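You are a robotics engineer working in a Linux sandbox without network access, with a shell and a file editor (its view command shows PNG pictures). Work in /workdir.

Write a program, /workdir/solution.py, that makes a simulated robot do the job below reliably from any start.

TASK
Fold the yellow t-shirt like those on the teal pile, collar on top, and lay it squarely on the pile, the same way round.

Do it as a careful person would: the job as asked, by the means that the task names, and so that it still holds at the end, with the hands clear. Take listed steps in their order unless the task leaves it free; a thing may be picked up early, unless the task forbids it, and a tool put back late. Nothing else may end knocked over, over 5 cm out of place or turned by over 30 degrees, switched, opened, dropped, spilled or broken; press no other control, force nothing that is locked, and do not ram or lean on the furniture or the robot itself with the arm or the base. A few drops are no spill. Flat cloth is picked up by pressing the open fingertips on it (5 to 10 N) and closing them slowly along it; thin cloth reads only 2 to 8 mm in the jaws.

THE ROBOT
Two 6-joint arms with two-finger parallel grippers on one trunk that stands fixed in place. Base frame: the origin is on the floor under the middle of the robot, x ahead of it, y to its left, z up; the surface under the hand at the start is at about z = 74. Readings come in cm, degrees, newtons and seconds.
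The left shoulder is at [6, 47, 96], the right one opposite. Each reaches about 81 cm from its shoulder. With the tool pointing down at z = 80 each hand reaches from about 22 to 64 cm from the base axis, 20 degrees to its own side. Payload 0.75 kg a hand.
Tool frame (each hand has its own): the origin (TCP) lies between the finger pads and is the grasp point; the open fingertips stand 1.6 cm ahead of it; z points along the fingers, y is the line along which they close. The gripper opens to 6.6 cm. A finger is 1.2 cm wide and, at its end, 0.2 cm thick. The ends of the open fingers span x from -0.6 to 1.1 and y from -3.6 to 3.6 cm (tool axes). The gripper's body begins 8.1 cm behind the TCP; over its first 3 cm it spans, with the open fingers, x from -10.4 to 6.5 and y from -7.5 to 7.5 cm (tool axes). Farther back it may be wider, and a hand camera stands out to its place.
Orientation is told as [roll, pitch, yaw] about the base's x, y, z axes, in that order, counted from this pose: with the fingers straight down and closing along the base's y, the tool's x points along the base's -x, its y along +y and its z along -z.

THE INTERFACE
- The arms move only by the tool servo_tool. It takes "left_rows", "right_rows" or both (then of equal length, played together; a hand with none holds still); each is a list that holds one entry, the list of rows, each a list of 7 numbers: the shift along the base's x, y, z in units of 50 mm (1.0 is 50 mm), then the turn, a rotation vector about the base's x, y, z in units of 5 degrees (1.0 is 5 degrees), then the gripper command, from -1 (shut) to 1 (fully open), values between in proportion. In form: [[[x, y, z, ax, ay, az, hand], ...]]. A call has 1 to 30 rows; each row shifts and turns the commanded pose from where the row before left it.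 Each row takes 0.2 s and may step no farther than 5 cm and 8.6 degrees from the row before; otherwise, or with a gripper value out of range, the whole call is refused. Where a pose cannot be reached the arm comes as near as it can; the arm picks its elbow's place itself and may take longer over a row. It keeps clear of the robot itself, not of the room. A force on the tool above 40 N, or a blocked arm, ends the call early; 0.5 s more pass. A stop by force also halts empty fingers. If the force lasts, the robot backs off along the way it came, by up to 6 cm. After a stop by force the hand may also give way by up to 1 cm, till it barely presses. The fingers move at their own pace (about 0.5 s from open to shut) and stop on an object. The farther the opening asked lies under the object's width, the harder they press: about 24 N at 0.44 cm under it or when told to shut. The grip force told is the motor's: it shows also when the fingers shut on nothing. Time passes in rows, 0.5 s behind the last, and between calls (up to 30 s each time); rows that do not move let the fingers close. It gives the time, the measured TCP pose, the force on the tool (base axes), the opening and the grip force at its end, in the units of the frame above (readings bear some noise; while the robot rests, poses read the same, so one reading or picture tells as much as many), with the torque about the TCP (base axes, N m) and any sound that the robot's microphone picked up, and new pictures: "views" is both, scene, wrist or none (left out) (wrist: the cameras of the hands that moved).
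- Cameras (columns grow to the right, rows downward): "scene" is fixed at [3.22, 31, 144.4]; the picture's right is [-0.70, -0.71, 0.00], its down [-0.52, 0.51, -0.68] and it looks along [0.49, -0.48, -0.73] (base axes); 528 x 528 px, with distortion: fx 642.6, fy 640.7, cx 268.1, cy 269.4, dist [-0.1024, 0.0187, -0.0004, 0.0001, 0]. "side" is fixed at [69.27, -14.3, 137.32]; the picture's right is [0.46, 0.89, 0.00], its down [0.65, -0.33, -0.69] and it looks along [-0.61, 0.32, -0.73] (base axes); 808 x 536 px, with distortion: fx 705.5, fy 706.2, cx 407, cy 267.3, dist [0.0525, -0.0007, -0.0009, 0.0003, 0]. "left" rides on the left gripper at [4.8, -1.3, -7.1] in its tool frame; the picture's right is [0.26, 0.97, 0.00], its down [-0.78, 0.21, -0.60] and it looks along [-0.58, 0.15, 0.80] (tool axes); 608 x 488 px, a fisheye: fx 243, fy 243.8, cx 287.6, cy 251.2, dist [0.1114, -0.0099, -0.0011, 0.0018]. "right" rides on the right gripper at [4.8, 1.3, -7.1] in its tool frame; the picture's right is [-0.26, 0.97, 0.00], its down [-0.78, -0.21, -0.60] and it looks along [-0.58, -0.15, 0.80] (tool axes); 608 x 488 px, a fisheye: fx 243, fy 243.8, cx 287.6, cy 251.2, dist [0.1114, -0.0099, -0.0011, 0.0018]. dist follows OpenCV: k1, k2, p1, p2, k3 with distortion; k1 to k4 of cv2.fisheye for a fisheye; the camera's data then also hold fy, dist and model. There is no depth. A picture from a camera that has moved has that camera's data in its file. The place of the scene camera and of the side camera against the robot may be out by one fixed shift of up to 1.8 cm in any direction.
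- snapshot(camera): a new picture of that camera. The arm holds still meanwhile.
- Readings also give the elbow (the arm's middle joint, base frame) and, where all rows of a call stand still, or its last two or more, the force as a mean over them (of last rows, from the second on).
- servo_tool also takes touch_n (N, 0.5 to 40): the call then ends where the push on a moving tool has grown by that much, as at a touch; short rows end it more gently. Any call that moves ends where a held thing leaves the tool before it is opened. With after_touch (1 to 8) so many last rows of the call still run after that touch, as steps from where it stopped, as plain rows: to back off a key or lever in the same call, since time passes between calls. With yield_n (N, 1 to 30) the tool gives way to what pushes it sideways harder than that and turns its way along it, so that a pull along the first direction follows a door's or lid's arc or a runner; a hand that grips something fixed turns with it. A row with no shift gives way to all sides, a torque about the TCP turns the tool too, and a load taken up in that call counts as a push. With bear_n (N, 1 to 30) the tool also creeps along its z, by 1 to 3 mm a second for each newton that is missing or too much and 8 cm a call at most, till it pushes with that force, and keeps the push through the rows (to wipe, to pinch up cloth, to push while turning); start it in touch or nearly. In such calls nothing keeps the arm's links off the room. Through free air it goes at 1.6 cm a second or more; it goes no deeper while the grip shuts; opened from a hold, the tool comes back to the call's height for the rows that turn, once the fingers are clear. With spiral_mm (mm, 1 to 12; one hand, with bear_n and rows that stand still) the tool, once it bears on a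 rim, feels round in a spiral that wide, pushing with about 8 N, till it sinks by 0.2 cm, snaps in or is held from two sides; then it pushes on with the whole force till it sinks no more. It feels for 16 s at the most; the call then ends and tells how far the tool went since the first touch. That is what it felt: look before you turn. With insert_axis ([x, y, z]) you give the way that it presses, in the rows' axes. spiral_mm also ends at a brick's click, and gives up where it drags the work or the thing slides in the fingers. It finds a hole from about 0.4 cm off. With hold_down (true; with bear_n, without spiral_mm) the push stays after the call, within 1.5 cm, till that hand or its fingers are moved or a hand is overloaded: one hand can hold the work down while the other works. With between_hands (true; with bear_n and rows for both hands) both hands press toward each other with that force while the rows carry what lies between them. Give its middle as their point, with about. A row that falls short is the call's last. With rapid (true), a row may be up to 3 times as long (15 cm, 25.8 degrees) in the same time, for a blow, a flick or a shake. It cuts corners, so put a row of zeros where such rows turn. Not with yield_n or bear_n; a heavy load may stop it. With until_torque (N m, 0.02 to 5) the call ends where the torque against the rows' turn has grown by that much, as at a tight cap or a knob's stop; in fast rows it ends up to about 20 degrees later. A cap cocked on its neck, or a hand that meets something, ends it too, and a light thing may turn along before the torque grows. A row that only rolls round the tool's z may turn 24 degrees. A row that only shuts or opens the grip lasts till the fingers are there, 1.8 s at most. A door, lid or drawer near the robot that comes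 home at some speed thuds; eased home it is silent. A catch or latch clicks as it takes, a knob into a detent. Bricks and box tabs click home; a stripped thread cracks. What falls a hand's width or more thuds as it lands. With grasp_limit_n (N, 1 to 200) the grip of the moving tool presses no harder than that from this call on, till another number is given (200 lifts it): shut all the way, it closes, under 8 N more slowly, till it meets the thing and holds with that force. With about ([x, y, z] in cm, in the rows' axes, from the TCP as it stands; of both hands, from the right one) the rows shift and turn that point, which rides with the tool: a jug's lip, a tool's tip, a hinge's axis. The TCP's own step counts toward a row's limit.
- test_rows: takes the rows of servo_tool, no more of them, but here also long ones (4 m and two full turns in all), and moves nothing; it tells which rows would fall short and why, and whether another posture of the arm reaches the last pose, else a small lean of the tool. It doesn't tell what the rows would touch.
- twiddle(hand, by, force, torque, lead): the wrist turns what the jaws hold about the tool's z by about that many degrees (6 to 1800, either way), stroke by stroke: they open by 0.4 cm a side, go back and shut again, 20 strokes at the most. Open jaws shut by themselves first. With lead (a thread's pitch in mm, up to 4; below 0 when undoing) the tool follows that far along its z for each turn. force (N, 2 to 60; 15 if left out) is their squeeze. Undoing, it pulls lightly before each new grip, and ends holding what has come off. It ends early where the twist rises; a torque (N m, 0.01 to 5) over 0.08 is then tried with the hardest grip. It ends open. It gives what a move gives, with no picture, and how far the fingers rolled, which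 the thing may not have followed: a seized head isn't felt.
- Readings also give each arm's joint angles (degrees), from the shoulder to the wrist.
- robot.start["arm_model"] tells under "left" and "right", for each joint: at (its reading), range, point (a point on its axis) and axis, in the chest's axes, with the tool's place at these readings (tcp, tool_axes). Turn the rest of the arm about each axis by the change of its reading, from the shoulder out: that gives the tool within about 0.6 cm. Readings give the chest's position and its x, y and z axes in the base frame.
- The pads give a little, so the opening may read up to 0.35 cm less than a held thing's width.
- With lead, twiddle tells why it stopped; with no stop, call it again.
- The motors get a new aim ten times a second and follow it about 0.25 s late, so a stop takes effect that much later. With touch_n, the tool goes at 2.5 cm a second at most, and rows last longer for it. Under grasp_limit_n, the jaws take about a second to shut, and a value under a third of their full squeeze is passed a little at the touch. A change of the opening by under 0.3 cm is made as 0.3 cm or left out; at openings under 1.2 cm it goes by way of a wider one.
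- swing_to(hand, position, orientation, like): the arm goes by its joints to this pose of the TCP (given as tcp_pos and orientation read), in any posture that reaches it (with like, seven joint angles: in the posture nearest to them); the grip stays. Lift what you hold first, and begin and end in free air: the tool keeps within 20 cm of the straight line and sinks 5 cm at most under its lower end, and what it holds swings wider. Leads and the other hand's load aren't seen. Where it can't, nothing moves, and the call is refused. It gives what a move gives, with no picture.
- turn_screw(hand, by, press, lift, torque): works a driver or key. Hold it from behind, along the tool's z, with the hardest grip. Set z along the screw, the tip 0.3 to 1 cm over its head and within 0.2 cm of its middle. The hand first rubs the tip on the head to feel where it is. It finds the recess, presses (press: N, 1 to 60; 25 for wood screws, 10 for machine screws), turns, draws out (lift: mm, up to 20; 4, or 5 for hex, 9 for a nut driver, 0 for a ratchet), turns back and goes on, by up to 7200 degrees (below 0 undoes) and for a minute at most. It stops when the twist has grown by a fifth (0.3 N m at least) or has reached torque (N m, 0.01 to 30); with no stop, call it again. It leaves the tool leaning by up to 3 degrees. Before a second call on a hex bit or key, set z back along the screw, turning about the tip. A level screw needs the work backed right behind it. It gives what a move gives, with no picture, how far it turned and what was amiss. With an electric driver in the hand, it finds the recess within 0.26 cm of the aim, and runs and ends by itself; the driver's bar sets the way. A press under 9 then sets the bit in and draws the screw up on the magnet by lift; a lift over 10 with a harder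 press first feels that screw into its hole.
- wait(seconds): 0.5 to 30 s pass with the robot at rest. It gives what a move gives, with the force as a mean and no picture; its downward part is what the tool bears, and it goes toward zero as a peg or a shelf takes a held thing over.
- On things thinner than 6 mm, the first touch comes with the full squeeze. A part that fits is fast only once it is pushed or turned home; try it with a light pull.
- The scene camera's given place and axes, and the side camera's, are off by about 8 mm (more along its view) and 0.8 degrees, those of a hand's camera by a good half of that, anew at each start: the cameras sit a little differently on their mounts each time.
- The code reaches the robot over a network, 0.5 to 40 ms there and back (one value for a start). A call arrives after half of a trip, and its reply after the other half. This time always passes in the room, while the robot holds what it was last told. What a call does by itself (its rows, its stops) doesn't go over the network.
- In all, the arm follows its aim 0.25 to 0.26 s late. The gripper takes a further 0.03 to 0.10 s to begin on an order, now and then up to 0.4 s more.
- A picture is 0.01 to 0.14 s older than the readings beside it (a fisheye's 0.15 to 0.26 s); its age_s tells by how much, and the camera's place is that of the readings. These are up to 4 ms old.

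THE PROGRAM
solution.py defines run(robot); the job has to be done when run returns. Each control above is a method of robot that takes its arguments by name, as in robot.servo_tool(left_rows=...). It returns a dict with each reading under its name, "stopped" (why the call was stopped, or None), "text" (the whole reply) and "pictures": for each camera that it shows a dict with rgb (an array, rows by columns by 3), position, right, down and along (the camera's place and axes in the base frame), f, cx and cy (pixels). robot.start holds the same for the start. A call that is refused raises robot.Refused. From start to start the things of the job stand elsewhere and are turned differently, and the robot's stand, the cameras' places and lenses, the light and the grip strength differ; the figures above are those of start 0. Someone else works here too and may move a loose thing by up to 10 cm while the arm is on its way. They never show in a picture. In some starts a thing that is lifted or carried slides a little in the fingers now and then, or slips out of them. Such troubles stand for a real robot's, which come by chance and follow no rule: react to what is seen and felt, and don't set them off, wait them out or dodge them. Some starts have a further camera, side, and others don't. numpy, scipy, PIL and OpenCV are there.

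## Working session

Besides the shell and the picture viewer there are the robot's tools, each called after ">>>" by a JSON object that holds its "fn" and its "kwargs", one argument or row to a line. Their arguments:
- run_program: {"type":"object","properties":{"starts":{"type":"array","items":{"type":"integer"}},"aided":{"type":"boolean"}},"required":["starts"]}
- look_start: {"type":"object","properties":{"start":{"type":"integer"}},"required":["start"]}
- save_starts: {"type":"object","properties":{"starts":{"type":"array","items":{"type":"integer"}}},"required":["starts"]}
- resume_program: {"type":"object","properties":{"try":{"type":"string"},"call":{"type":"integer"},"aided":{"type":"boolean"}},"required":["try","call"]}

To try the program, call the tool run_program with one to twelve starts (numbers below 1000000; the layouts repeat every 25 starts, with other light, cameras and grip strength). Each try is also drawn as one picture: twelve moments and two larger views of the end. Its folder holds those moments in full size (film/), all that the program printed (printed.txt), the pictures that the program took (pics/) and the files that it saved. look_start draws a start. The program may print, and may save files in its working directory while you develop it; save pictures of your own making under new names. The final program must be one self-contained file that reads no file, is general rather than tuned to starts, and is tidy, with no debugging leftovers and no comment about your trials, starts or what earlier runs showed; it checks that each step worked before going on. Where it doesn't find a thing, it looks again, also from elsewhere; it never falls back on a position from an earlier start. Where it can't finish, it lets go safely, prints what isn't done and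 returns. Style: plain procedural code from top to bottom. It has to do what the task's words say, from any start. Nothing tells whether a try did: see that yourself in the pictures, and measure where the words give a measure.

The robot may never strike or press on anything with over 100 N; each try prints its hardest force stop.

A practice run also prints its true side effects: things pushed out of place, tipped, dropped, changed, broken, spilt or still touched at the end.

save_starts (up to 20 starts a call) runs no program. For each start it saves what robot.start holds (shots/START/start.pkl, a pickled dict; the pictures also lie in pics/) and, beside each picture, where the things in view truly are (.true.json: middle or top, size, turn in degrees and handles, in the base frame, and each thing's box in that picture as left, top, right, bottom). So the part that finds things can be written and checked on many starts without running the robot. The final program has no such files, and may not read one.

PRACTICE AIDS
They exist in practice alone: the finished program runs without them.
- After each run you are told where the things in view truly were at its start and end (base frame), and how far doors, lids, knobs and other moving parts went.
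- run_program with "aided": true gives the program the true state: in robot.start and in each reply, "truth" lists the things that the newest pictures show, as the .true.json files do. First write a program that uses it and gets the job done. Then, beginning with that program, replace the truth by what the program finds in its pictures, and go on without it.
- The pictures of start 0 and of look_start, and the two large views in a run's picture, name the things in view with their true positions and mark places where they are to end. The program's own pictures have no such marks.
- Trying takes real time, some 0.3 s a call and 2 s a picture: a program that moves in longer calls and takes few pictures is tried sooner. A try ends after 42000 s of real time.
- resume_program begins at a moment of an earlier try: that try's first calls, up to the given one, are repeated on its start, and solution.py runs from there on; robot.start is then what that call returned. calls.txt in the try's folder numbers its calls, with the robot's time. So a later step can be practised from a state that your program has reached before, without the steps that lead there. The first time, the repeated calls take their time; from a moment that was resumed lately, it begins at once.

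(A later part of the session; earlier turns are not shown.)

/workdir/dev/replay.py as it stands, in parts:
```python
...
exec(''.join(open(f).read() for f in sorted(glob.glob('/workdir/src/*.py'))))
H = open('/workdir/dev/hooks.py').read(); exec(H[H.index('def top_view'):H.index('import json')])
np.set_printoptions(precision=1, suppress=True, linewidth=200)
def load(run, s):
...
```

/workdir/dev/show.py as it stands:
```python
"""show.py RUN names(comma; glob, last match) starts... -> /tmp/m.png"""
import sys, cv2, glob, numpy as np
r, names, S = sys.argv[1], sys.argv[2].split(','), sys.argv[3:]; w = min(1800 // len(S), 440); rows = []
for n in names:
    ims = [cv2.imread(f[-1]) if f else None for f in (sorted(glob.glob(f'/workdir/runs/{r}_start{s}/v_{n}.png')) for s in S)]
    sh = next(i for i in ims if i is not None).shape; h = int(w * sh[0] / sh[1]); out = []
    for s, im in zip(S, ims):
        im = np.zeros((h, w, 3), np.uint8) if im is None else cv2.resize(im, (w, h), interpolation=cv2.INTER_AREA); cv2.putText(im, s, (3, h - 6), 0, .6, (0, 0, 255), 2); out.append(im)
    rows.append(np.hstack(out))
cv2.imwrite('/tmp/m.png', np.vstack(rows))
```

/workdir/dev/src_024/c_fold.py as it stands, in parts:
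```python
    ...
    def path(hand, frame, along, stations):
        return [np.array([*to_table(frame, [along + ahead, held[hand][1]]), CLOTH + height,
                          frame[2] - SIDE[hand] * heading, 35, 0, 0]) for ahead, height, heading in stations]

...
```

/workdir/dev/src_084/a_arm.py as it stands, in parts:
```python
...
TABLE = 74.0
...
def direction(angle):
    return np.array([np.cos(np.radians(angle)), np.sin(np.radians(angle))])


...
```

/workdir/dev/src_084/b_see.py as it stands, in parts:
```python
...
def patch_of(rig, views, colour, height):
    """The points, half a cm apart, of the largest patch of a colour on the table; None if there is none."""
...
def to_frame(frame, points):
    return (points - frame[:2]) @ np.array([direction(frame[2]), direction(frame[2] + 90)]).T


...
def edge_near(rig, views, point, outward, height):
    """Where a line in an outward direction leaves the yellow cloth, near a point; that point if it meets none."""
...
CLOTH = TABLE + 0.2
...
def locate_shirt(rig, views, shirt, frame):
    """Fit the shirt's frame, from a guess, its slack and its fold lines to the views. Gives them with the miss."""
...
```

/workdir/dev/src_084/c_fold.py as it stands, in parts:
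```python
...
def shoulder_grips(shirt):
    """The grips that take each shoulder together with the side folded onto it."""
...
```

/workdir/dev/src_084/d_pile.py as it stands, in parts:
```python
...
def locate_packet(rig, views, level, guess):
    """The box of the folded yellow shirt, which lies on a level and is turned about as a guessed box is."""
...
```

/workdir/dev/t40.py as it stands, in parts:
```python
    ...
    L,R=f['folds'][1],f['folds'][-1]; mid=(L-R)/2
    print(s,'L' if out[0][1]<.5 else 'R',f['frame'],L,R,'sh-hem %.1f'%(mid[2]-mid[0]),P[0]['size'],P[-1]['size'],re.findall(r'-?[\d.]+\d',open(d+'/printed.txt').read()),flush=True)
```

>>> {"fn": "run_program", "kwargs": {
  "starts": [31423,77207,150321,248813,333319,412610,505118,640022,718904,802217,873412,999901]
}}

```text
start 31423: the program ran to its end; ended at 287 s after 189 calls; force stops 0; side effects: none; picture: runs/088_start31423/film.png
truly, at the start (base frame, cm): yellow t-shirt middle [41.4, 2.0, 74.2], its own corners (two of the hem, then the upper outer ends) [[18.1, -14.4, 74.2], [18.5, 18.9, 74.2], [53.2, 27.1, 74.3], [52.6, -23.4, 74.3]], the middle of its top edge [61.7, 1.7, 74.2], 100% lying open; folded teal t-shirt middle [41.4, -46.9, 77.1], turned -103.0 degrees; folded teal t-shirt middle [42.1, -48.2, 75.0], turned -106.0 degrees
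truly, at the end (base frame, cm): yellow t-shirt middle [40.2, -46.4, 79.3], its own corners (two of the hem, then the upper outer ends) [[52.5, -42.9, 79.9], [51.7, -53.2, 79.2], [41.6, -43.0, 78.9], [41.2, -49.2, 79.2]], the middle of its top edge [49.3, -48.5, 78.8], 30% lying open; folded teal t-shirt middle [41.7, -47.1, 77.1], turned -106.0 degrees; folded teal t-shirt middle [42.8, -47.4, 75.0], turned -109.0 degrees
The shirt is folded to 22.3 x 20.8 cm and lies on the pile, turned by 5 degrees, its edges within 2.3 cm of the pile's.

start 77207: the program ran to its end; ended at 339 s after 216 calls; force stops 0; side effects: none; picture: runs/088_start77207/film.png
truly, at the start (base frame, cm): yellow t-shirt middle [42.9, 1.9, 74.2], its own corners (two of the hem, then the upper outer ends) [[18.5, -12.7, 74.2], [21.2, 20.4, 74.2], [56.4, 26.2, 74.3], [52.3, -24.1, 74.3]], the middle of its top edge [63.1, 0.3, 74.2], 100% lying open; folded teal t-shirt middle [38.7, -39.4, 77.1], turned -81.0 degrees; folded teal t-shirt middle [40.0, -39.5, 75.0], turned -84.0 degrees
truly, at the end (base frame, cm): yellow t-shirt middle [36.0, -39.3, 79.4], its own corners (two of the hem, then the upper outer ends) [[47.2, -33.8, 79.4], [47.4, -41.1, 79.9], [34.3, -33.6, 79.5], [38.6, -44.5, 80.9]], the middle of its top edge [45.2, -37.7, 79.3], 26% lying open; folded teal t-shirt middle [38.5, -39.5, 77.1], turned -81.0 degrees; folded teal t-shirt middle [39.8, -38.8, 75.0], turned -82.0 degrees
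The shirt is folded to 22.3 x 18.0 cm and lies on the pile, turned by 4 degrees, its edges within 1.0 cm of the pile's.

start 150321: the program ran to its end; ended at 338 s after 214 calls; force stops 0; side effects: none; picture: runs/088_start150321/film.png
truly, at the start (base frame, cm): yellow t-shirt middle [43.9, 4.4, 74.2], its own corners (two of the hem, then the upper outer ends) [[19.0, -9.5, 74.2], [22.8, 23.6, 74.2], [58.2, 28.2, 74.3], [52.4, -22.0, 74.3]], the middle of its top edge [64.1, 2.1, 74.2], 100% lying open
truly, at the end (base frame, cm): yellow t-shirt middle [34.4, -42.3, 79.3], its own corners (two of the hem, then the upper outer ends) [[44.4, -37.7, 79.3], [45.8, -43.6, 79.2], [34.6, -38.3, 79.0], [38.4, -46.7, 79.6]], the middle of its top edge [44.6, -40.9, 79.2], 27% lying open; folded teal t-shirt middle [35.3, -42.0, 77.1], turned -80.0 degrees; folded teal t-shirt middle [36.5, -41.4, 75.0], turned -80.0 degrees
The shirt is folded to 21.3 x 19.2 cm and lies on the pile, turned by -2 degrees, its edges within 1.0 cm of the pile's.

start 248813: the program ran to its end; ended at 338 s after 213 calls; force stops 0; side effects: none; picture: runs/088_start248813/film.png
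truly, at the start (base frame, cm): yellow t-shirt middle [44.8, 7.7, 74.2], its own corners (two of the hem, then the upper outer ends) [[21.2, -8.3, 74.2], [22.1, 25.0, 74.2], [57.0, 32.6, 74.3], [55.6, -17.9, 74.3]], the middle of its top edge [65.1, 7.1, 74.2], 100% lying open; folded teal t-shirt middle [36.3, -34.7, 77.1], turned -109.0 degrees; folded teal t-shirt middle [36.9, -35.6, 75.0], turned -112.0 degrees
truly, at the end (base frame, cm): yellow t-shirt middle [34.6, -34.6, 79.3], its own corners (two of the hem, then the upper outer ends) [[47.2, -34.2, 79.6], [44.9, -42.0, 79.3], [33.9, -31.9, 78.6], [35.2, -40.2, 79.8]], the middle of its top edge [43.5, -38.4, 78.7], 29% lying open; folded teal t-shirt middle [36.0, -35.1, 77.1], turned -108.0 degrees; folded teal t-shirt middle [37.0, -35.5, 75.0], turned -109.0 degrees
The shirt is folded to 22.0 x 19.7 cm and lies on the pile, turned by -0 degrees, its edges within 0.6 cm of the pile's.

start 333319: the program ran to its end; ended at 366 s after 226 calls; force stops 0; side effects: none; picture: runs/088_start333319/film.png
truly, at the start (base frame, cm): yellow t-shirt middle [43.1, 13.5, 74.2], its own corners (two of the hem, then the upper outer ends) [[21.9, -5.6, 74.2], [18.3, 27.5, 74.2], [51.7, 39.8, 74.3], [57.3, -10.4, 74.3]], the middle of its top edge [63.3, 15.7, 74.2], 100% lying open; folded teal t-shirt middle [35.7, -31.8, 77.1], turned -55.0 degrees; folded teal t-shirt middle [36.9, -32.2, 75.0], turned -58.0 degrees
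truly, at the end (base frame, cm): yellow t-shirt middle [34.7, -31.9, 79.2], its own corners (two of the hem, then the upper outer ends) [[43.4, -25.7, 78.9], [46.9, -30.2, 79.7], [34.2, -28.3, 78.9], [38.8, -35.3, 79.8]], the middle of its top edge [43.4, -27.5, 78.9], 29% lying open; folded teal t-shirt middle [36.4, -31.0, 77.1], turned -63.0 degrees; folded teal t-shirt middle [36.5, -31.4, 75.0], turned -64.0 degrees
The shirt is folded to 21.9 x 19.7 cm and lies on the pile, turned by -1 degrees, its edges within 1.3 cm of the pile's.

start 412610: the program ran to its end; ended at 379 s after 240 calls; force stops 0; side effects: none; picture: runs/088_start412610/film.png
truly, at the start (base frame, cm): yellow t-shirt middle [42.5, -1.2, 74.2], its own corners (two of the hem, then the upper outer ends) [[19.5, -18.0, 74.2], [19.2, 15.3, 74.2], [53.8, 24.1, 74.3], [54.2, -26.3, 74.3]], the middle of its top edge [62.8, -1.1, 74.2], 100% lying open; folded teal t-shirt middle [29.7, -39.9, 77.1], turned -88.0 degrees; folded teal t-shirt middle [30.9, -40.6, 75.0], turned -90.0 degrees
truly, at the end (base frame, cm): yellow t-shirt middle [29.5, -39.9, 79.3], its own corners (two of the hem, then the upper outer ends) [[41.5, -37.0, 79.5], [41.8, -43.2, 79.3], [30.8, -33.9, 80.0], [28.8, -41.8, 78.7]], the middle of its top edge [38.8, -39.5, 79.3], 28% lying open; folded teal t-shirt middle [31.2, -39.8, 77.1], turned -90.0 degrees; folded teal t-shirt middle [32.8, -39.8, 75.0], turned -90.0 degrees
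The shirt is folded to 22.1 x 19.1 cm and lies on the pile, turned by -0 degrees, its edges within 0.4 cm of the pile's.

start 505118: the program ran to its end; ended at 344 s after 215 calls; force stops 0; side effects: none; picture: runs/088_start505118/film.png
truly, at the start (base frame, cm): yellow t-shirt middle [45.0, 8.8, 74.2], its own corners (two of the hem, then the upper outer ends) [[19.9, -4.8, 74.2], [24.2, 28.3, 74.2], [59.6, 32.4, 74.3], [53.2, -17.7, 74.3]], the middle of its top edge [65.1, 6.2, 74.2], 100% lying open; folded teal t-shirt middle [46.6, -31.8, 77.1], turned -108.0 degrees; folded teal t-shirt middle [47.2, -32.7, 75.0], turned -110.0 degrees
truly, at the end (base frame, cm): yellow t-shirt middle [45.8, -31.4, 79.2], its own corners (two of the hem, then the upper outer ends) [[58.3, -29.8, 79.2], [56.8, -37.9, 79.9], [48.8, -26.8, 79.0], [46.7, -35.7, 79.4]], the middle of its top edge [54.4, -34.9, 78.7], 30% lying open; folded teal t-shirt middle [46.6, -32.0, 77.1], turned -106.0 degrees; folded teal t-shirt middle [47.7, -32.8, 75.0], turned -106.0 degrees
The shirt is folded to 22.3 x 19.6 cm and lies on the pile, turned by -1 degrees, its edges within 0.6 cm of the pile's.

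start 640022: the program ran to its end; ended at 335 s after 214 calls; force stops 0; side effects: none; picture: runs/088_start640022/film.png
truly, at the start (base frame, cm): yellow t-shirt middle [42.6, 4.6, 74.2], its own corners (two of the hem, then the upper outer ends) [[18.1, -9.9, 74.2], [21.0, 23.3, 74.2], [56.3, 28.8, 74.3], [51.8, -21.5, 74.3]], the middle of its top edge [62.8, 2.8, 74.2], 100% lying open; folded teal t-shirt middle [38.7, -39.8, 77.1], turned -77.0 degrees; folded teal t-shirt middle [40.0, -39.7, 75.0], turned -79.0 degrees
truly, at the end (base frame, cm): yellow t-shirt middle [37.6, -39.9, 79.3], its own corners (two of the hem, then the upper outer ends) [[47.5, -32.1, 79.8], [49.7, -39.3, 79.3], [36.7, -37.1, 78.6], [41.9, -42.9, 79.6]], the middle of its top edge [46.8, -37.7, 78.7], 29% lying open; folded teal t-shirt middle [38.6, -39.8, 77.1], turned -76.0 degrees; folded teal t-shirt middle [39.8, -39.0, 75.0], turned -77.0 degrees
The shirt is folded to 21.7 x 20.3 cm and lies on the pile, turned by 2 degrees, its edges within 1.4 cm of the pile's.

start 718904: the program ran to its end; ended at 330 s after 213 calls; force stops 0; side effects: none; picture: runs/088_start718904/film.png
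truly, at the start (base frame, cm): yellow t-shirt middle [42.1, 5.8, 74.2], its own corners (two of the hem, then the upper outer ends) [[18.8, -10.7, 74.2], [19.1, 22.6, 74.2], [53.8, 30.9, 74.3], [53.4, -19.5, 74.3]], the middle of its top edge [62.4, 5.6, 74.2], 100% lying open; folded teal t-shirt middle [35.4, -31.5, 77.1], turned -99.0 degrees; folded teal t-shirt middle [36.3, -33.0, 75.0], turned -101.0 degrees
truly, at the end (base frame, cm): yellow t-shirt middle [34.0, -30.9, 79.3], its own corners (two of the hem, then the upper outer ends) [[44.9, -30.2, 79.2], [44.5, -34.7, 79.4], [34.8, -28.1, 78.6], [36.8, -35.8, 79.6]], the middle of its top edge [43.9, -32.2, 79.3], 28% lying open; folded teal t-shirt middle [35.1, -31.3, 77.1], turned -96.0 degrees; folded teal t-shirt middle [36.2, -31.9, 75.0], turned -98.0 degrees
The shirt is folded to 21.4 x 19.9 cm and lies on the pile, turned by 0 degrees, its edges within 1.1 cm of the pile's.

start 802217: the program ran to its end; ended at 350 s after 227 calls; force stops 0; side effects: none; picture: runs/088_start802217/film.png
truly, at the start (base frame, cm): yellow t-shirt middle [42.1, -3.5, 74.2], its own corners (two of the hem, then the upper outer ends) [[19.9, -21.3, 74.2], [18.1, 11.9, 74.2], [52.2, 22.3, 74.3], [54.7, -28.0, 74.2]], the middle of its top edge [62.4, -2.4, 74.2], 100% lying open; folded teal t-shirt middle [44.9, -43.3, 77.1], turned -116.0 degrees; folded teal t-shirt middle [45.4, -44.0, 75.0], turned -118.0 degrees
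truly, at the end (base frame, cm): yellow t-shirt middle [43.5, -43.0, 79.3], its own corners (two of the hem, then the upper outer ends) [[55.0, -44.0, 79.1], [51.4, -52.3, 79.3], [48.6, -42.3, 79.9], [45.9, -46.1, 78.6]], the middle of its top edge [52.6, -47.5, 78.8], 29% lying open; folded teal t-shirt middle [44.4, -43.3, 77.1], turned -116.0 degrees; folded teal t-shirt middle [45.2, -43.1, 75.0], turned -117.0 degrees
The shirt is folded to 21.5 x 20.3 cm and lies on the pile, turned by -1 degrees, its edges within 1.2 cm of the pile's.

start 873412: the program ran to its end; ended at 330 s after 214 calls; force stops 0; side effects: none; picture: runs/088_start873412/film.png
truly, at the start (base frame, cm): yellow t-shirt middle [44.1, 8.5, 74.2], its own corners (two of the hem, then the upper outer ends) [[22.0, -9.4, 74.2], [20.0, 23.8, 74.2], [54.1, 34.4, 74.3], [57.0, -16.0, 74.3]], the middle of its top edge [64.4, 9.7, 74.2], 100% lying open; folded teal t-shirt middle [49.0, -35.8, 77.1], turned -105.0 degrees; folded teal t-shirt middle [49.7, -36.9, 75.0], turned -107.0 degrees
truly, at the end (base frame, cm): yellow t-shirt middle [48.3, -35.2, 79.3], its own corners (two of the hem, then the upper outer ends) [[58.8, -34.2, 79.4], [59.0, -40.2, 79.0], [48.6, -31.9, 79.0], [50.9, -37.1, 79.0]], the middle of its top edge [58.3, -36.2, 78.7], 29% lying open; folded teal t-shirt middle [49.6, -35.9, 77.1], turned -98.0 degrees; folded teal t-shirt middle [49.8, -36.2, 75.0], turned -96.0 degrees
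The shirt is folded to 21.5 x 20.3 cm and lies on the pile, turned by 2 degrees, its edges within 1.5 cm of the pile's.

start 999901: the program ran to its end; ended at 347 s after 228 calls; force stops 0; side effects: none; picture: runs/088_start999901/film.png
truly, at the start (base frame, cm): yellow t-shirt middle [42.6, 10.3, 74.2], its own corners (two of the hem, then the upper outer ends) [[18.4, -4.8, 74.2], [20.6, 28.4, 74.2], [55.7, 34.7, 74.3], [52.4, -15.7, 74.3]], the middle of its top edge [62.8, 8.9, 74.2], 100% lying open; folded teal t-shirt middle [49.2, -30.9, 77.1], turned -86.0 degrees; folded teal t-shirt middle [50.6, -31.5, 75.0], turned -89.0 degrees
truly, at the end (base frame, cm): yellow t-shirt middle [48.3, -31.4, 79.2], its own corners (two of the hem, then the upper outer ends) [[58.5, -25.0, 79.4], [60.6, -33.9, 79.3], [49.5, -27.4, 78.9], [51.9, -36.1, 79.6]], the middle of its top edge [58.2, -30.6, 78.7], 29% lying open; folded teal t-shirt middle [49.7, -31.0, 77.1], turned -82.0 degrees; folded teal t-shirt middle [50.1, -30.5, 75.0], turned -81.0 degrees
The shirt is folded to 21.5 x 19.9 cm and lies on the pile, turned by 1 degrees, its edges within 1.1 cm of the pile's.
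```

>>> {"fn": "save_starts", "kwargs": {
  "starts": [31423,77207,150321,248813,333319,412610,505118,640022,718904,802217,873412,999901]
}}

```text
shots/31423: start.pkl, pics/000_scene.true.json, pics/000_right.true.json, pics/000_left.true.json, pics/000_side.true.json
shots/77207: start.pkl, pics/000_scene.true.json, pics/000_right.true.json, pics/000_left.true.json, pics/000_side.true.json
shots/150321: start.pkl, pics/000_scene.true.json, pics/000_right.true.json, pics/000_left.true.json, pics/000_side.true.json
shots/248813: start.pkl, pics/000_scene.true.json, pics/000_right.true.json, pics/000_left.true.json, pics/000_side.true.json
shots/333319: start.pkl, pics/000_scene.true.json, pics/000_right.true.json, pics/000_left.true.json, pics/000_side.true.json
shots/412610: start.pkl, pics/000_scene.true.json, pics/000_right.true.json, pics/000_left.true.json, pics/000_side.true.json
shots/505118: start.pkl, pics/000_scene.true.json, pics/000_right.true.json, pics/000_left.true.json, pics/000_side.true.json
shots/640022: start.pkl, pics/000_scene.true.json, pics/000_right.true.json, pics/000_left.true.json, pics/000_side.true.json
shots/718904: start.pkl, pics/000_scene.true.json, pics/000_right.true.json, pics/000_left.true.json, pics/000_side.true.json
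shots/802217: start.pkl, pics/000_scene.true.json, pics/000_right.true.json, pics/000_left.true.json, pics/000_side.true.json
shots/873412: start.pkl, pics/000_scene.true.json, pics/000_right.true.json, pics/000_left.true.json, pics/000_side.true.json
shots/999901: start.pkl, pics/000_scene.true.json, pics/000_right.true.json, pics/000_left.true.json, pics/000_side.true.json
```

```bash
cd /workdir; md5sum solution.py; (OMP_NUM_THREADS=1 python3 dev/replay.py 088 31423 77207 150321 248813 333319 412610 & OMP_NUM_THREADS=1 python3 dev/replay.py 088 505118 640022 718904 802217 873412 999901; wait); python3 dev/show.py 088 'strip*,packet1,load1' 505118 640022 718904 802217 873412 999901; cp /tmp/m.png /tmp/m2.png; python3 dev/show.py 088 'strip*,packet1,load1' 31423 77207 150321 248813 333319 412610
```

```text
7fa1a2f02422d325a3528228abe4ec16  solution.py
505118 0.9 pile[47 -32 -17] flat flat 58r 59l half half 98l 99r strip 120l 121r packet[34.3 -4.1 179.6][21.4 20.2] packet[53.2 2.4 51 ][21.4 19.7] pile[47 -32 -18] 164r pile[46 -43 8] pile[40 -23 31] 196l 197r 211l 212r load[39 -23 31][22.2 19.6] rel[0 0.4] load[45 -43 -3] load[47 -32 -16]
640022 0.9 pile[39 -41 14] flat flat 57r 58l half half 98l 99r strip 120l 121r packet[34.3 -4 182.2][21.4 19.3] packet[53.1 2.7 49.3][21.2 19.3] pile[39 -40 13] 167r pile[40 -33 -19] pile[39 -23 30] 198l 199r 212l 213r load[39 -23 32][21.7 20.3] rel[0.1 -0.1] load[44 -39 8] load[39 -41 17]
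718904 0.8 pile[36 -31 -8] flat flat 58r 59l half half 98l 99r strip 120l 121r packet[34.1 -3.4 178.7][21.1 21.2] packet[53.3 2.8 51.2][21 19.3] pile[36 -31 -8] 165r pile[37 -18 3] pile[39 -23 28] 196l 197r 210l 211r load[39 -23 28][21.3 19.9] rel[-0.4 0.1] load[40 -31 -2] load[35 -31 -5]
802217 1.1 pile[45 -44 -25] flat flat flat 75l 76r half half 115r 116l strip 136l 137r packet[34.5 3.3 180.1][20.9 19.8] packet[53.3 3.1 51.4][20.9 19.7] pile[45 -44 -25] 179r pile[40 -42 -20] pile[39 -23 32] 210l 211r 225l 226r load[39 -23 31][21.4 20.3] rel[-0.5 -0.1] load[44 -33 -62] load[44 -44 -26]
873412 0.9 pile[49 -36 -14] flat flat 58r 59l half half 98l 99r strip 120l 121r packet[34.1 -3.9 180.5][20.9 20.2] packet[53.5 2.7 49.6][20.9 19.9] pile[49 -36 -14] 165r pile[49 -44 21] pile[40 -23 35] 198l 199r 212l 213r load[39 -23 37][21.4 20.3] rel[-0.7 0.6] load[44 -36 6] load[49 -36 -6]
999901 0.8 pile[49 -31 5] flat flat flat 74r 75l half half 115l 116r strip 136l 137r packet[34.9 -3.3 180.3][21.3 20.2] packet[53.1 3 49.3][21.1 20 ] pile[49 -31 4] 179r pile[54 -45 33] pile[40 -23 35] 211l 212r 226l 227r load[39 -23 36][21.5 19.9] rel[-0.7 -0.2] load[44 -33 19] load[49 -31 10]
31423 1.0 pile[41 -47 -13] flat flat 58r 59l half half 99l 100r strip 121l 122r packet[34.4 -3.7 180.6][21.5 19.6] packet[53.5 2.9 51.3][21.6 19.6] pile[41 -47 -13] 166r pile[38 -23 32] 183l 184r 198l 199r load[38 -23 36][22.2 20.8] rel[-0.3 0.4] load[41 -47 -11]
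77207 0.8 pile[38 -40 10] flat flat 58r 59l half half 98l 99r strip 120l 121r packet[33.6 -3.9 183.4][21.5 18.4] packet[53.6 2.6 50.1][21.6 17.8] pile[38 -40 9] 168r pile[39 -31 -17] pile[39 -22 28] 199l 200r 214l 215r load[38 -22 31][22.3 18 ] rel[-0.9 0.6] load[43 -39 8] load[37 -39 12]
150321 0.9 pile[36 -42 11] flat flat 58r 59l half half 99l 100r strip 121l 122r packet[34.5 -3 180.2][20.9 18.9] packet[53.5 2.4 48.3][20.7 18.8] pile[36 -42 11] 168r pile[38 -32 -32] pile[39 -21 23] 199l 200r 213l 214r load[39 -22 21][21.3 19.2] rel[-0.3 -0.4] load[45 -41 7] load[35 -43 9]
248813 0.9 pile[36 -35 -18] flat flat 57r 58l half half 98l 99r strip 120l 121r packet[34.4 -4 180.7][21.4 19.4] packet[53.6 2.4 51.5][21.5 19.3] pile[36 -35 -18] 165r pile[39 -30 -25] pile[40 -21 23] 196l 197r 210l 211r load[39 -21 22][22 19.7] rel[-0.4 0.1] load[40 -37 -17] load[36 -36 -18]
333319 0.9 pile[36 -32 35] flat flat 58r 59l half half 98l 99r strip 120l 121r packet[34 -2.9 179.9][21.5 19.8] packet[53.3 2.8 51.9][21.1 19.3] pile[36 -32 35] 163r pile[41 -39 24] pile[47 -36 29] pile[39 -23 33] 209l 210r 223l 224r load[38 -23 32][21.9 19.7] rel[-0.7 -0.1] load[41 -29 21] load[36 -31 27]
412610 1.0 pile[30 -40 3] flat flat flat 75l 76r half half 115r 116l strip 137l 138r packet[34.4 3.1 178.6][21.4 19.5] packet[53.3 2.9 48.2][21.2 19.1] pile[30 -40 4] 180r pile[33 -62 14] pile[38 -40 -34] pile[40 -22 30] 226l 227r 240l 241r load[39 -23 30][22.1 19.1] rel[-0.7 0 ] load[44 -40 0] load[31 -40 1]
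```

View /tmp/m.png

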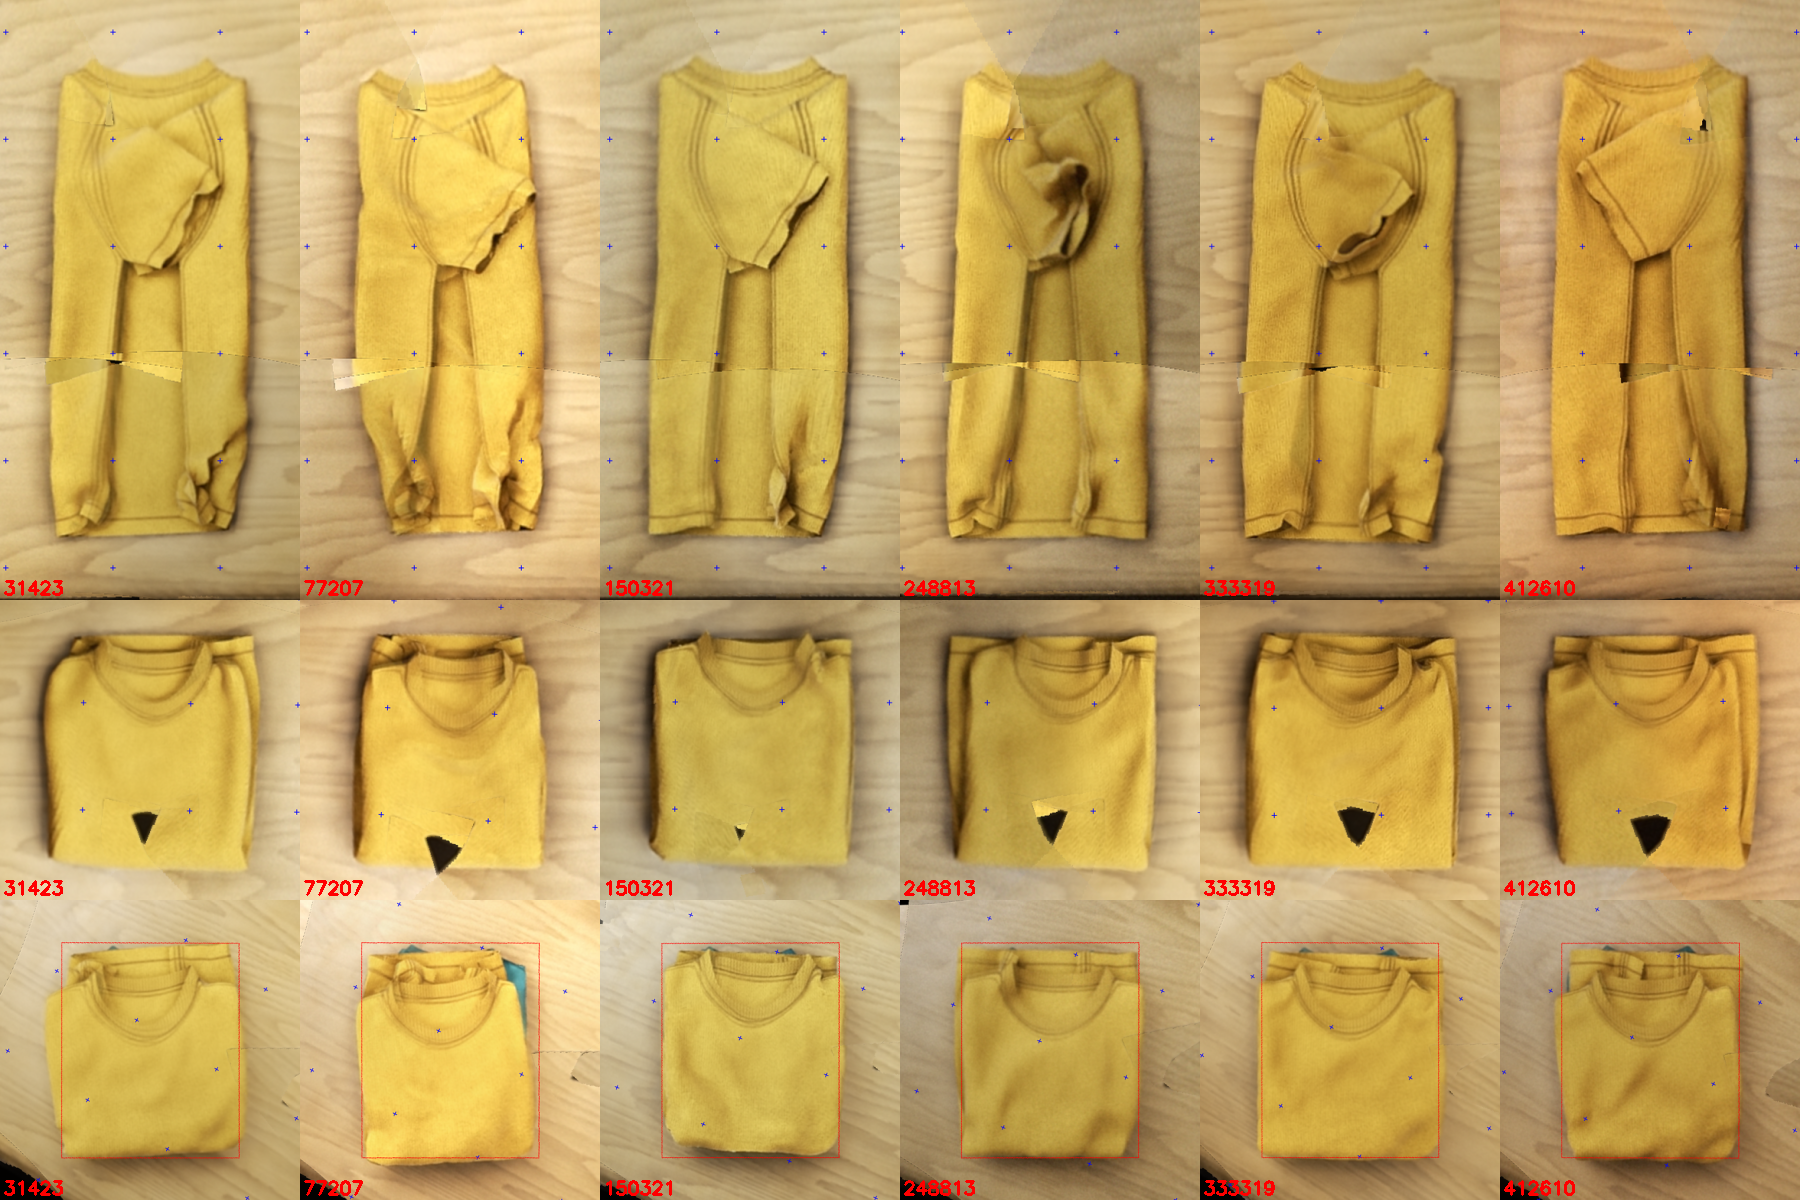

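View /tmp/m2.png

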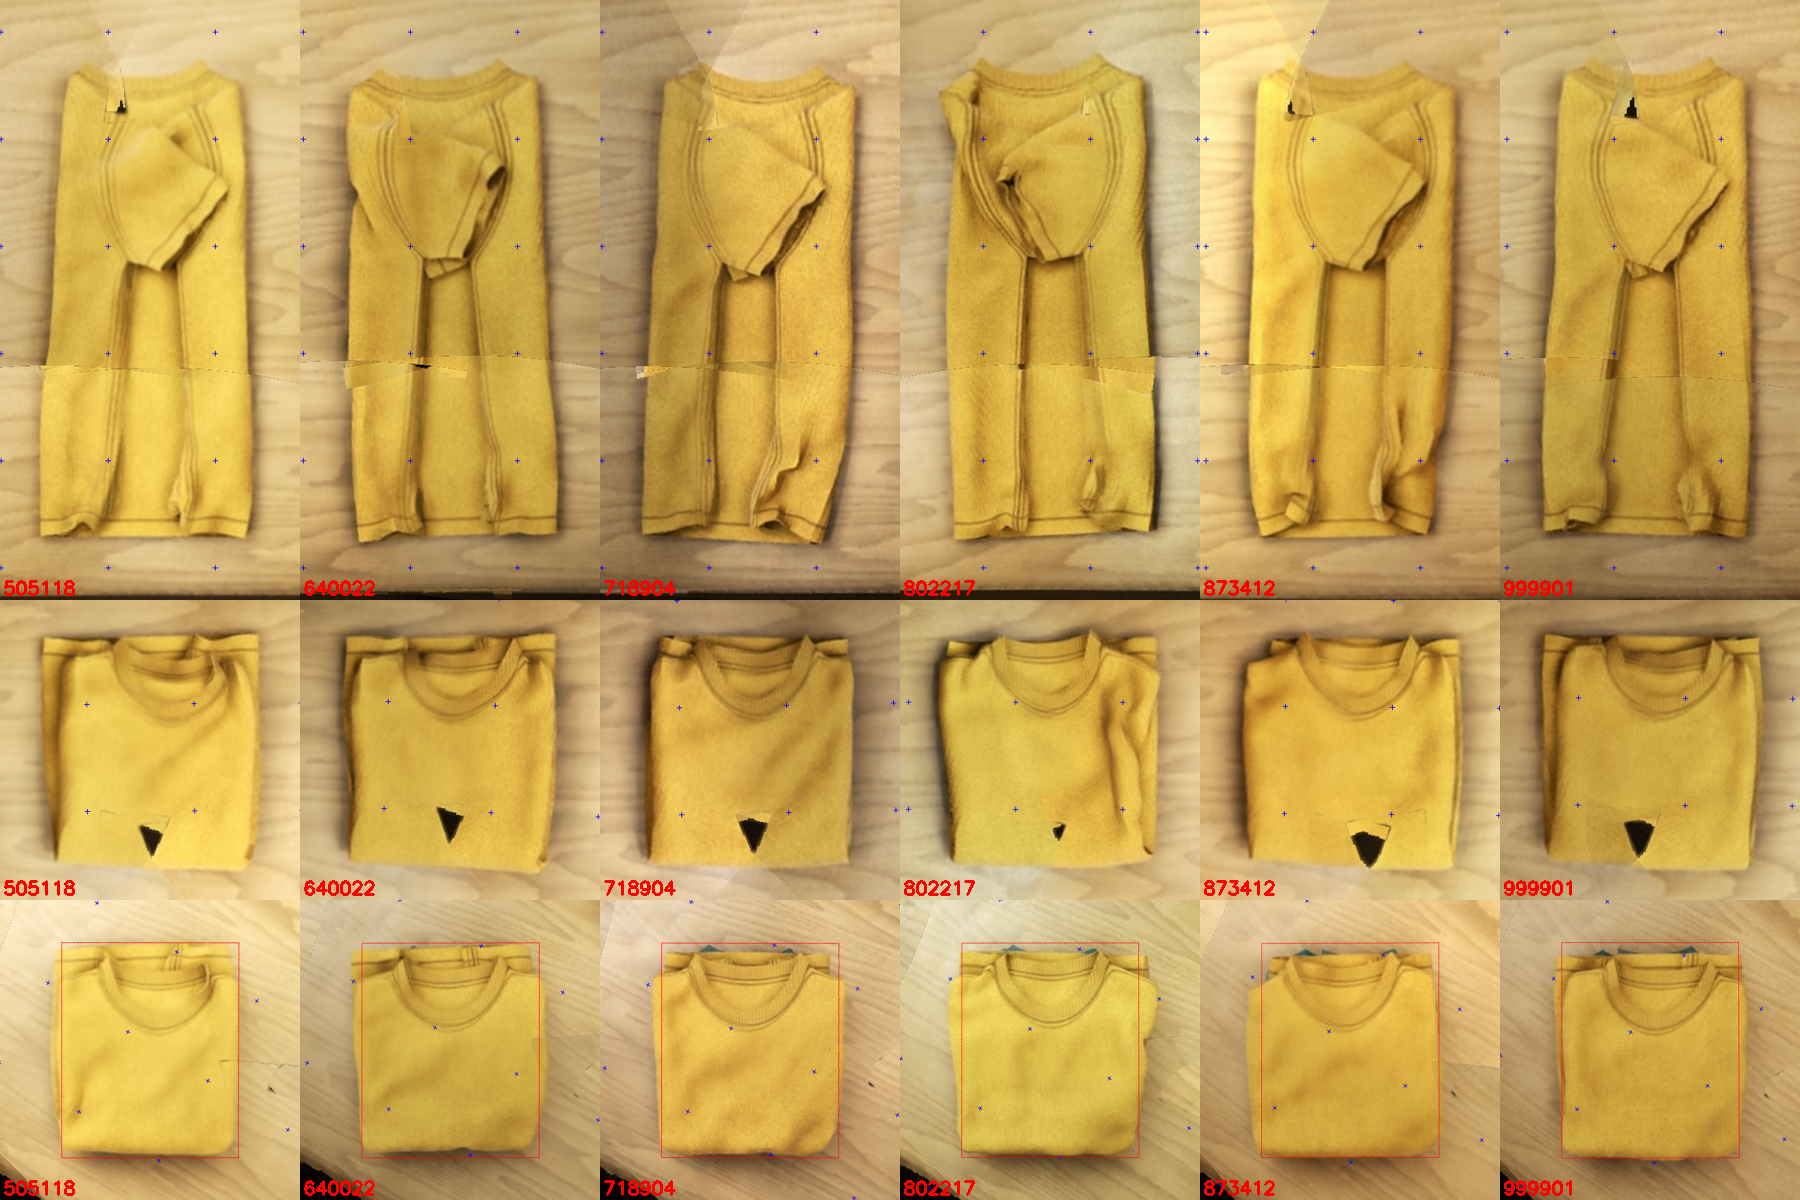

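```bash
cd /workdir && cat > dev/grid.py <<'E'
import cv2, glob, sys, numpy as np
ims=[]
for s in sys.argv[2:]:
    im=cv2.imread(sorted(glob.glob(f'/workdir/runs/{sys.argv[1]}_start{s}/v_load*.png'))[-1])[42:238,50:400]
    im=cv2.resize(im,None,fx=2,fy=2,interpolation=cv2.INTER_CUBIC)
    for k in range(15):
        for x in range(0,im.shape[1],28): cv2.circle(im,(x,k*28),1,(255,0,0),-1)
        cv2.putText(im,str(k),(2,k*28+5),0,.5,(255,0,0),1)
    cv2.putText(im,s,(30,22),0,.8,(0,0,255),2); ims.append(im)
cv2.imwrite('/tmp/m.png',np.vstack([np.hstack(ims[i:i+2]) for i in range(0,len(ims),2)]))
E
python3 dev/grid.py 088 31423 77207 412610 505118 248813 802217
```

```text
(no output)
```

View /tmp/m.png

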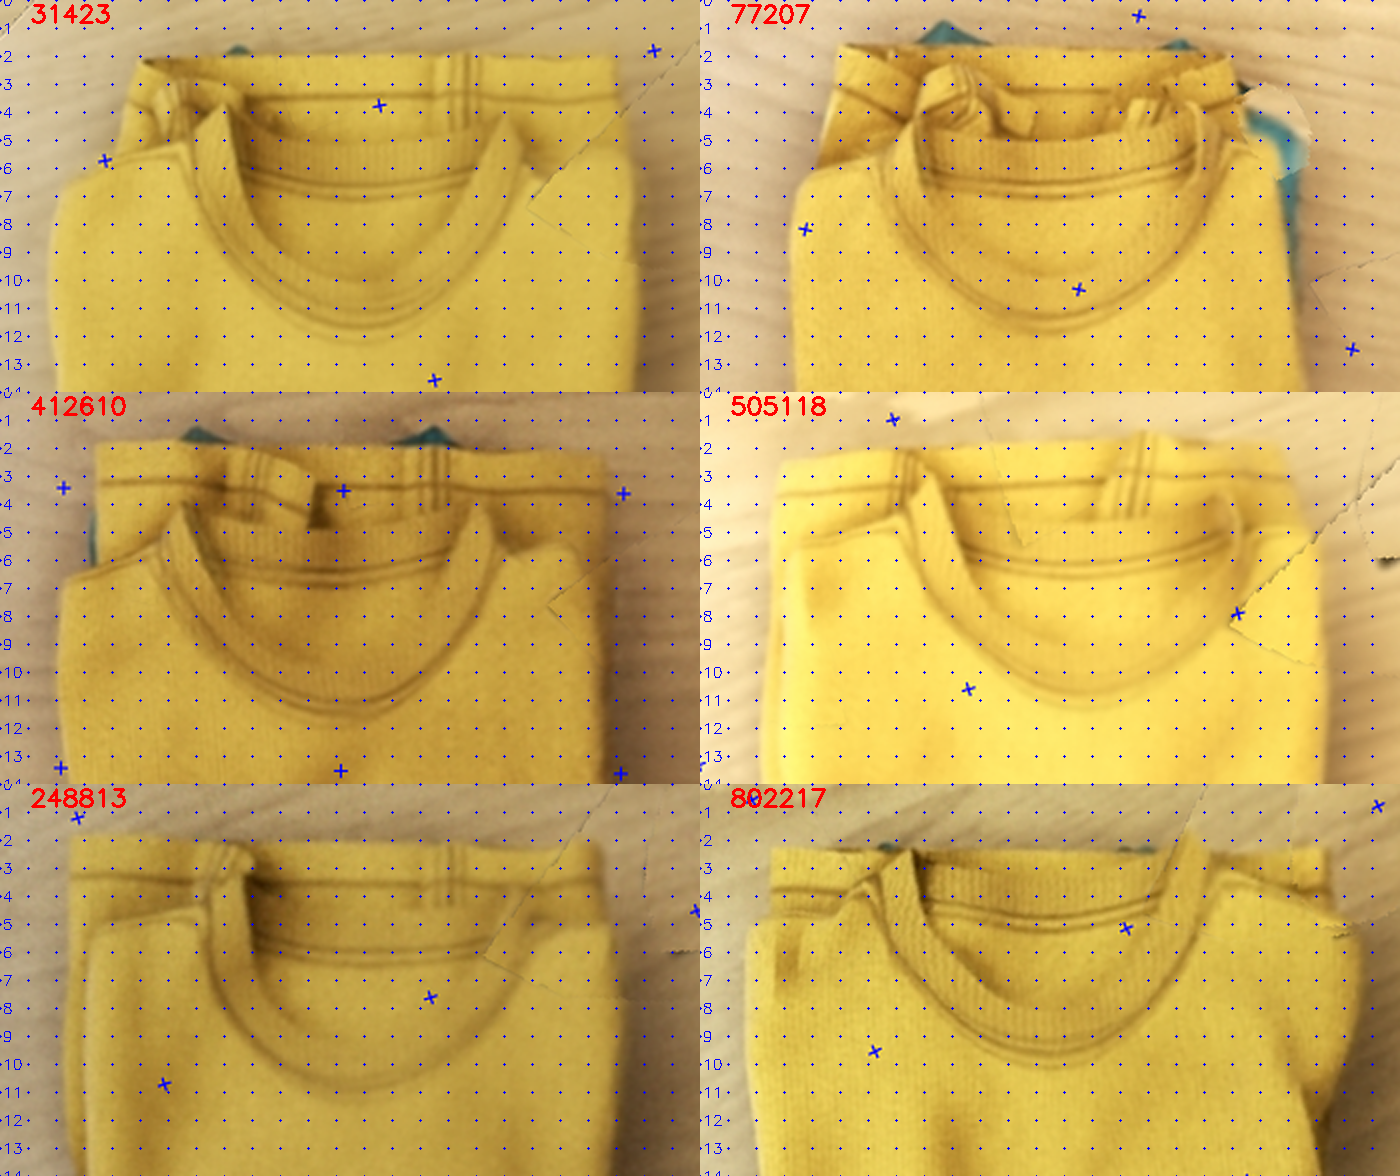

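```bash
cd /workdir; cat > dev/t41.py <<'E'
import sys; sys.path.insert(0,'/workdir/dev')
from replay import *
for d in sys.argv[1:]:
    run, s = os.path.basename(d).split('_start')
    d, rig, out, views, groups = load(run, s)
    four = [(i, g, patch_of(rig, g, 'yellow', CLOTH)) for i, g in enumerate(groups) if len(g) == 4]
    i, g, patch = [f for f in four if 600 < len(f[2]) / 4 <= 1000][-1]
    shirt = {'flat': out[1], 'half': out[1], 'folds': {1: np.full(3, 9.2), -1: np.full(3, 9.2)}}
    shirt.update(locate_shirt(rig, g, shirt, np.array([23.5, patch[:, 1].mean(), 0])))
    grips = shoulder_grips(shirt); al = []
    for (v,), grip in zip(groups[i + 1:i + 3], grips.values()):
        for angle, dist in grip['edges']:
            grip['point'] = edge_near(rig, [v], grip['point'] + dist * direction(angle), direction(angle), CLOTH + .3) - dist * direction(angle)
        al.append(to_frame(shirt['frame'], grip['point']))
    p = locate_packet(rig, [f for f in four if f[0] > i][0][1], TABLE, {'frame': [0, 0, 180], 'size': np.array([22, 19.])})
    L = float(re.search(r'to ([\d.]+) x', open(d + '/printed.txt').read()).group(1))
    al = np.array(al)
    print(s, *np.round([L, p['size'][0], to_frame(shirt['frame'], p['frame'][:2])[0] - p['size'][0] / 2, shirt['frame'][0], shirt['half'][6, 0], al[:, 0].mean(), np.abs(al[:, 1]).mean(), shirt['folds'][1][0] + shirt['folds'][-1][0], shirt['frame'][2]], 2))
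E
D=(runs/084_start* runs/086_start* runs/088_start*); (OMP_NUM_THREADS=1 python3 dev/t41.py ${D[@]:0:18} > /tmp/a.txt & OMP_NUM_THREADS=1 python3 dev/t41.py ${D[@]:18} > /tmp/b.txt; wait); cat /tmp/a.txt /tmp/b.txt | sort -k2 -n > /tmp/c.txt; python3 - <<'E'
import numpy as np
np.set_printoptions(precision=2,suppress=True,linewidth=200)
A=np.loadtxt('/tmp/c.txt'); print('start final packet hemshift hemx striplen gripalong gripacross hemwidth angle'); print(A)
print(A[:,1:].mean(0),A[:,1:].std(0)); print(np.corrcoef(A[:,1:].T)[:3])
E
```

```text
start final packet hemshift hemx striplen gripalong gripacross hemwidth angle
[[   906.       21.       20.94      1.15     22.94     44.63     40.34      5.52     17.79     -0.76]
 [150321.       21.3      20.86      1.1      22.99     44.62     40.39      6.72     17.9      -1.12]
 [   908.       21.3      20.99      1.       23.48     44.55     40.11      6.68     18.89      0.54]
 [   909.       21.3      20.96      0.93     22.67     44.26     39.87      6.56     20.15      2.45]
 [   924.       21.3      20.99      1.13     23.08     44.26     40.13      6.44     19.3       0.15]
 [718904.       21.4      21.07      1.03     22.59     44.35     40.02      6.66     18.76     -2.48]
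 [   936.       21.4      20.87      0.96     23.42     43.82     39.72      6.55     19.18     -0.92]
 [   941.       21.4      20.85      1.12     22.59     44.41     40.4       6.79     19.43      0.38]
 [802217.       21.5      20.86      0.99     23.09     44.51     39.8       6.98     19.8       2.18]
 [873412.       21.5      20.87      0.73     22.89     44.36     39.93      7.02     16.92     -0.12]
 [   904.       21.5      20.76      1.2      23.16     44.28     40.1       6.66     19.41     -0.73]
 [   927.       21.5      20.98      0.94     23.22     44.21     39.98      6.6      20.63     -1.34]
 [   945.       21.5      21.19      0.96     22.95     44.21     40.61      6.2      18.49      0.27]
 [   946.       21.5      21.16      0.95     22.95     44.29     40.35      6.04     16.64      0.27]
 [999901.       21.5      21.31      1.07     23.16     44.33     40.52      6.37     19.9      -1.11]
 [   922.       21.6      21.31      1.19     22.5      44.78     40.57      6.47     18.51      2.3 ]
 [   939.       21.6      20.99      1.1      22.75     44.59     40.59      6.47     17.18      1.33]
 [640022.       21.7      21.36      0.83     22.85     44.19     40.23      6.55     19.67      2.26]
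 [   942.       21.7      20.92      1.24     23.32     44.63     40.57      5.91     18.36      2.89]
 [   901.       21.8      21.04      0.98     23.09     44.53     40.7       6.33     19.52     -0.77]
 [   915.       21.8      21.39      1.06     23.06     44.31     40.33      6.11     19.5      -0.08]
 [   937.       21.8      21.26      0.91     23.32     44.28     40.07      6.43     20.47      0.01]
 [333319.       21.9      21.55      0.69     22.52     44.3      40.03      6.48     17.84     -1.84]
 [   913.       21.9      21.2       0.43     23.01     44.48     40.67      6.12     19.18      0.06]
 [   928.       21.9      20.81      0.09     23.61     43.11     39.08      6.55     17.36     -0.63]
 [   932.       21.9      21.4       0.68     23.48     43.98     40.43      6.07     18.99     -0.84]
 [   935.       21.9      21.19      0.96     23.31     44.28     40.45      6.28     18.51     -1.03]
 [248813.       22.       21.39      0.92     22.78     44.42     40.64      6.19     19.35     -0.04]
 [   918.       22.       21.42      0.16     23.16     43.53     39.81      5.76     18.66     -1.41]
 [   919.       22.       21.49      0.75     23.24     44.27     40.5       6.23     19.22     -0.65]
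 [   925.       22.       21.5       0.61     22.57     44.46     40.94      5.71     19.47      1.7 ]
 [   930.       22.       21.29      0.44     23.26     43.74     40.29      6.11     18.98      0.54]
 [412610.       22.1      21.37      0.45     23.3      44.46     40.58      6.26     18.95      0.8 ]
 [ 31423.       22.3      21.52      0.55     23.08     44.22     40.05      6.5      18.12      0.56]
 [505118.       22.3      21.38      0.79     22.86     44.23     40.33      5.89     20.33     -0.03]
 [ 77207.       22.3      21.45     -0.33     23.24     43.36     39.82      5.61     14.09      2.73]]
[21.71 21.16  0.83 23.04 44.26 40.25  6.33 18.76  0.15] [0.32 0.24 0.34 0.29 0.35 0.36 0.36 1.24 1.33]
[[ 1.    0.73 -0.68  0.16 -0.39  0.08 -0.41 -0.12  0.11]
 [ 0.73  1.   -0.43 -0.14 -0.13  0.33 -0.51 -0.02  0.04]
 [-0.68 -0.43  1.   -0.28  0.75  0.36  0.36  0.45 -0.07]]
```

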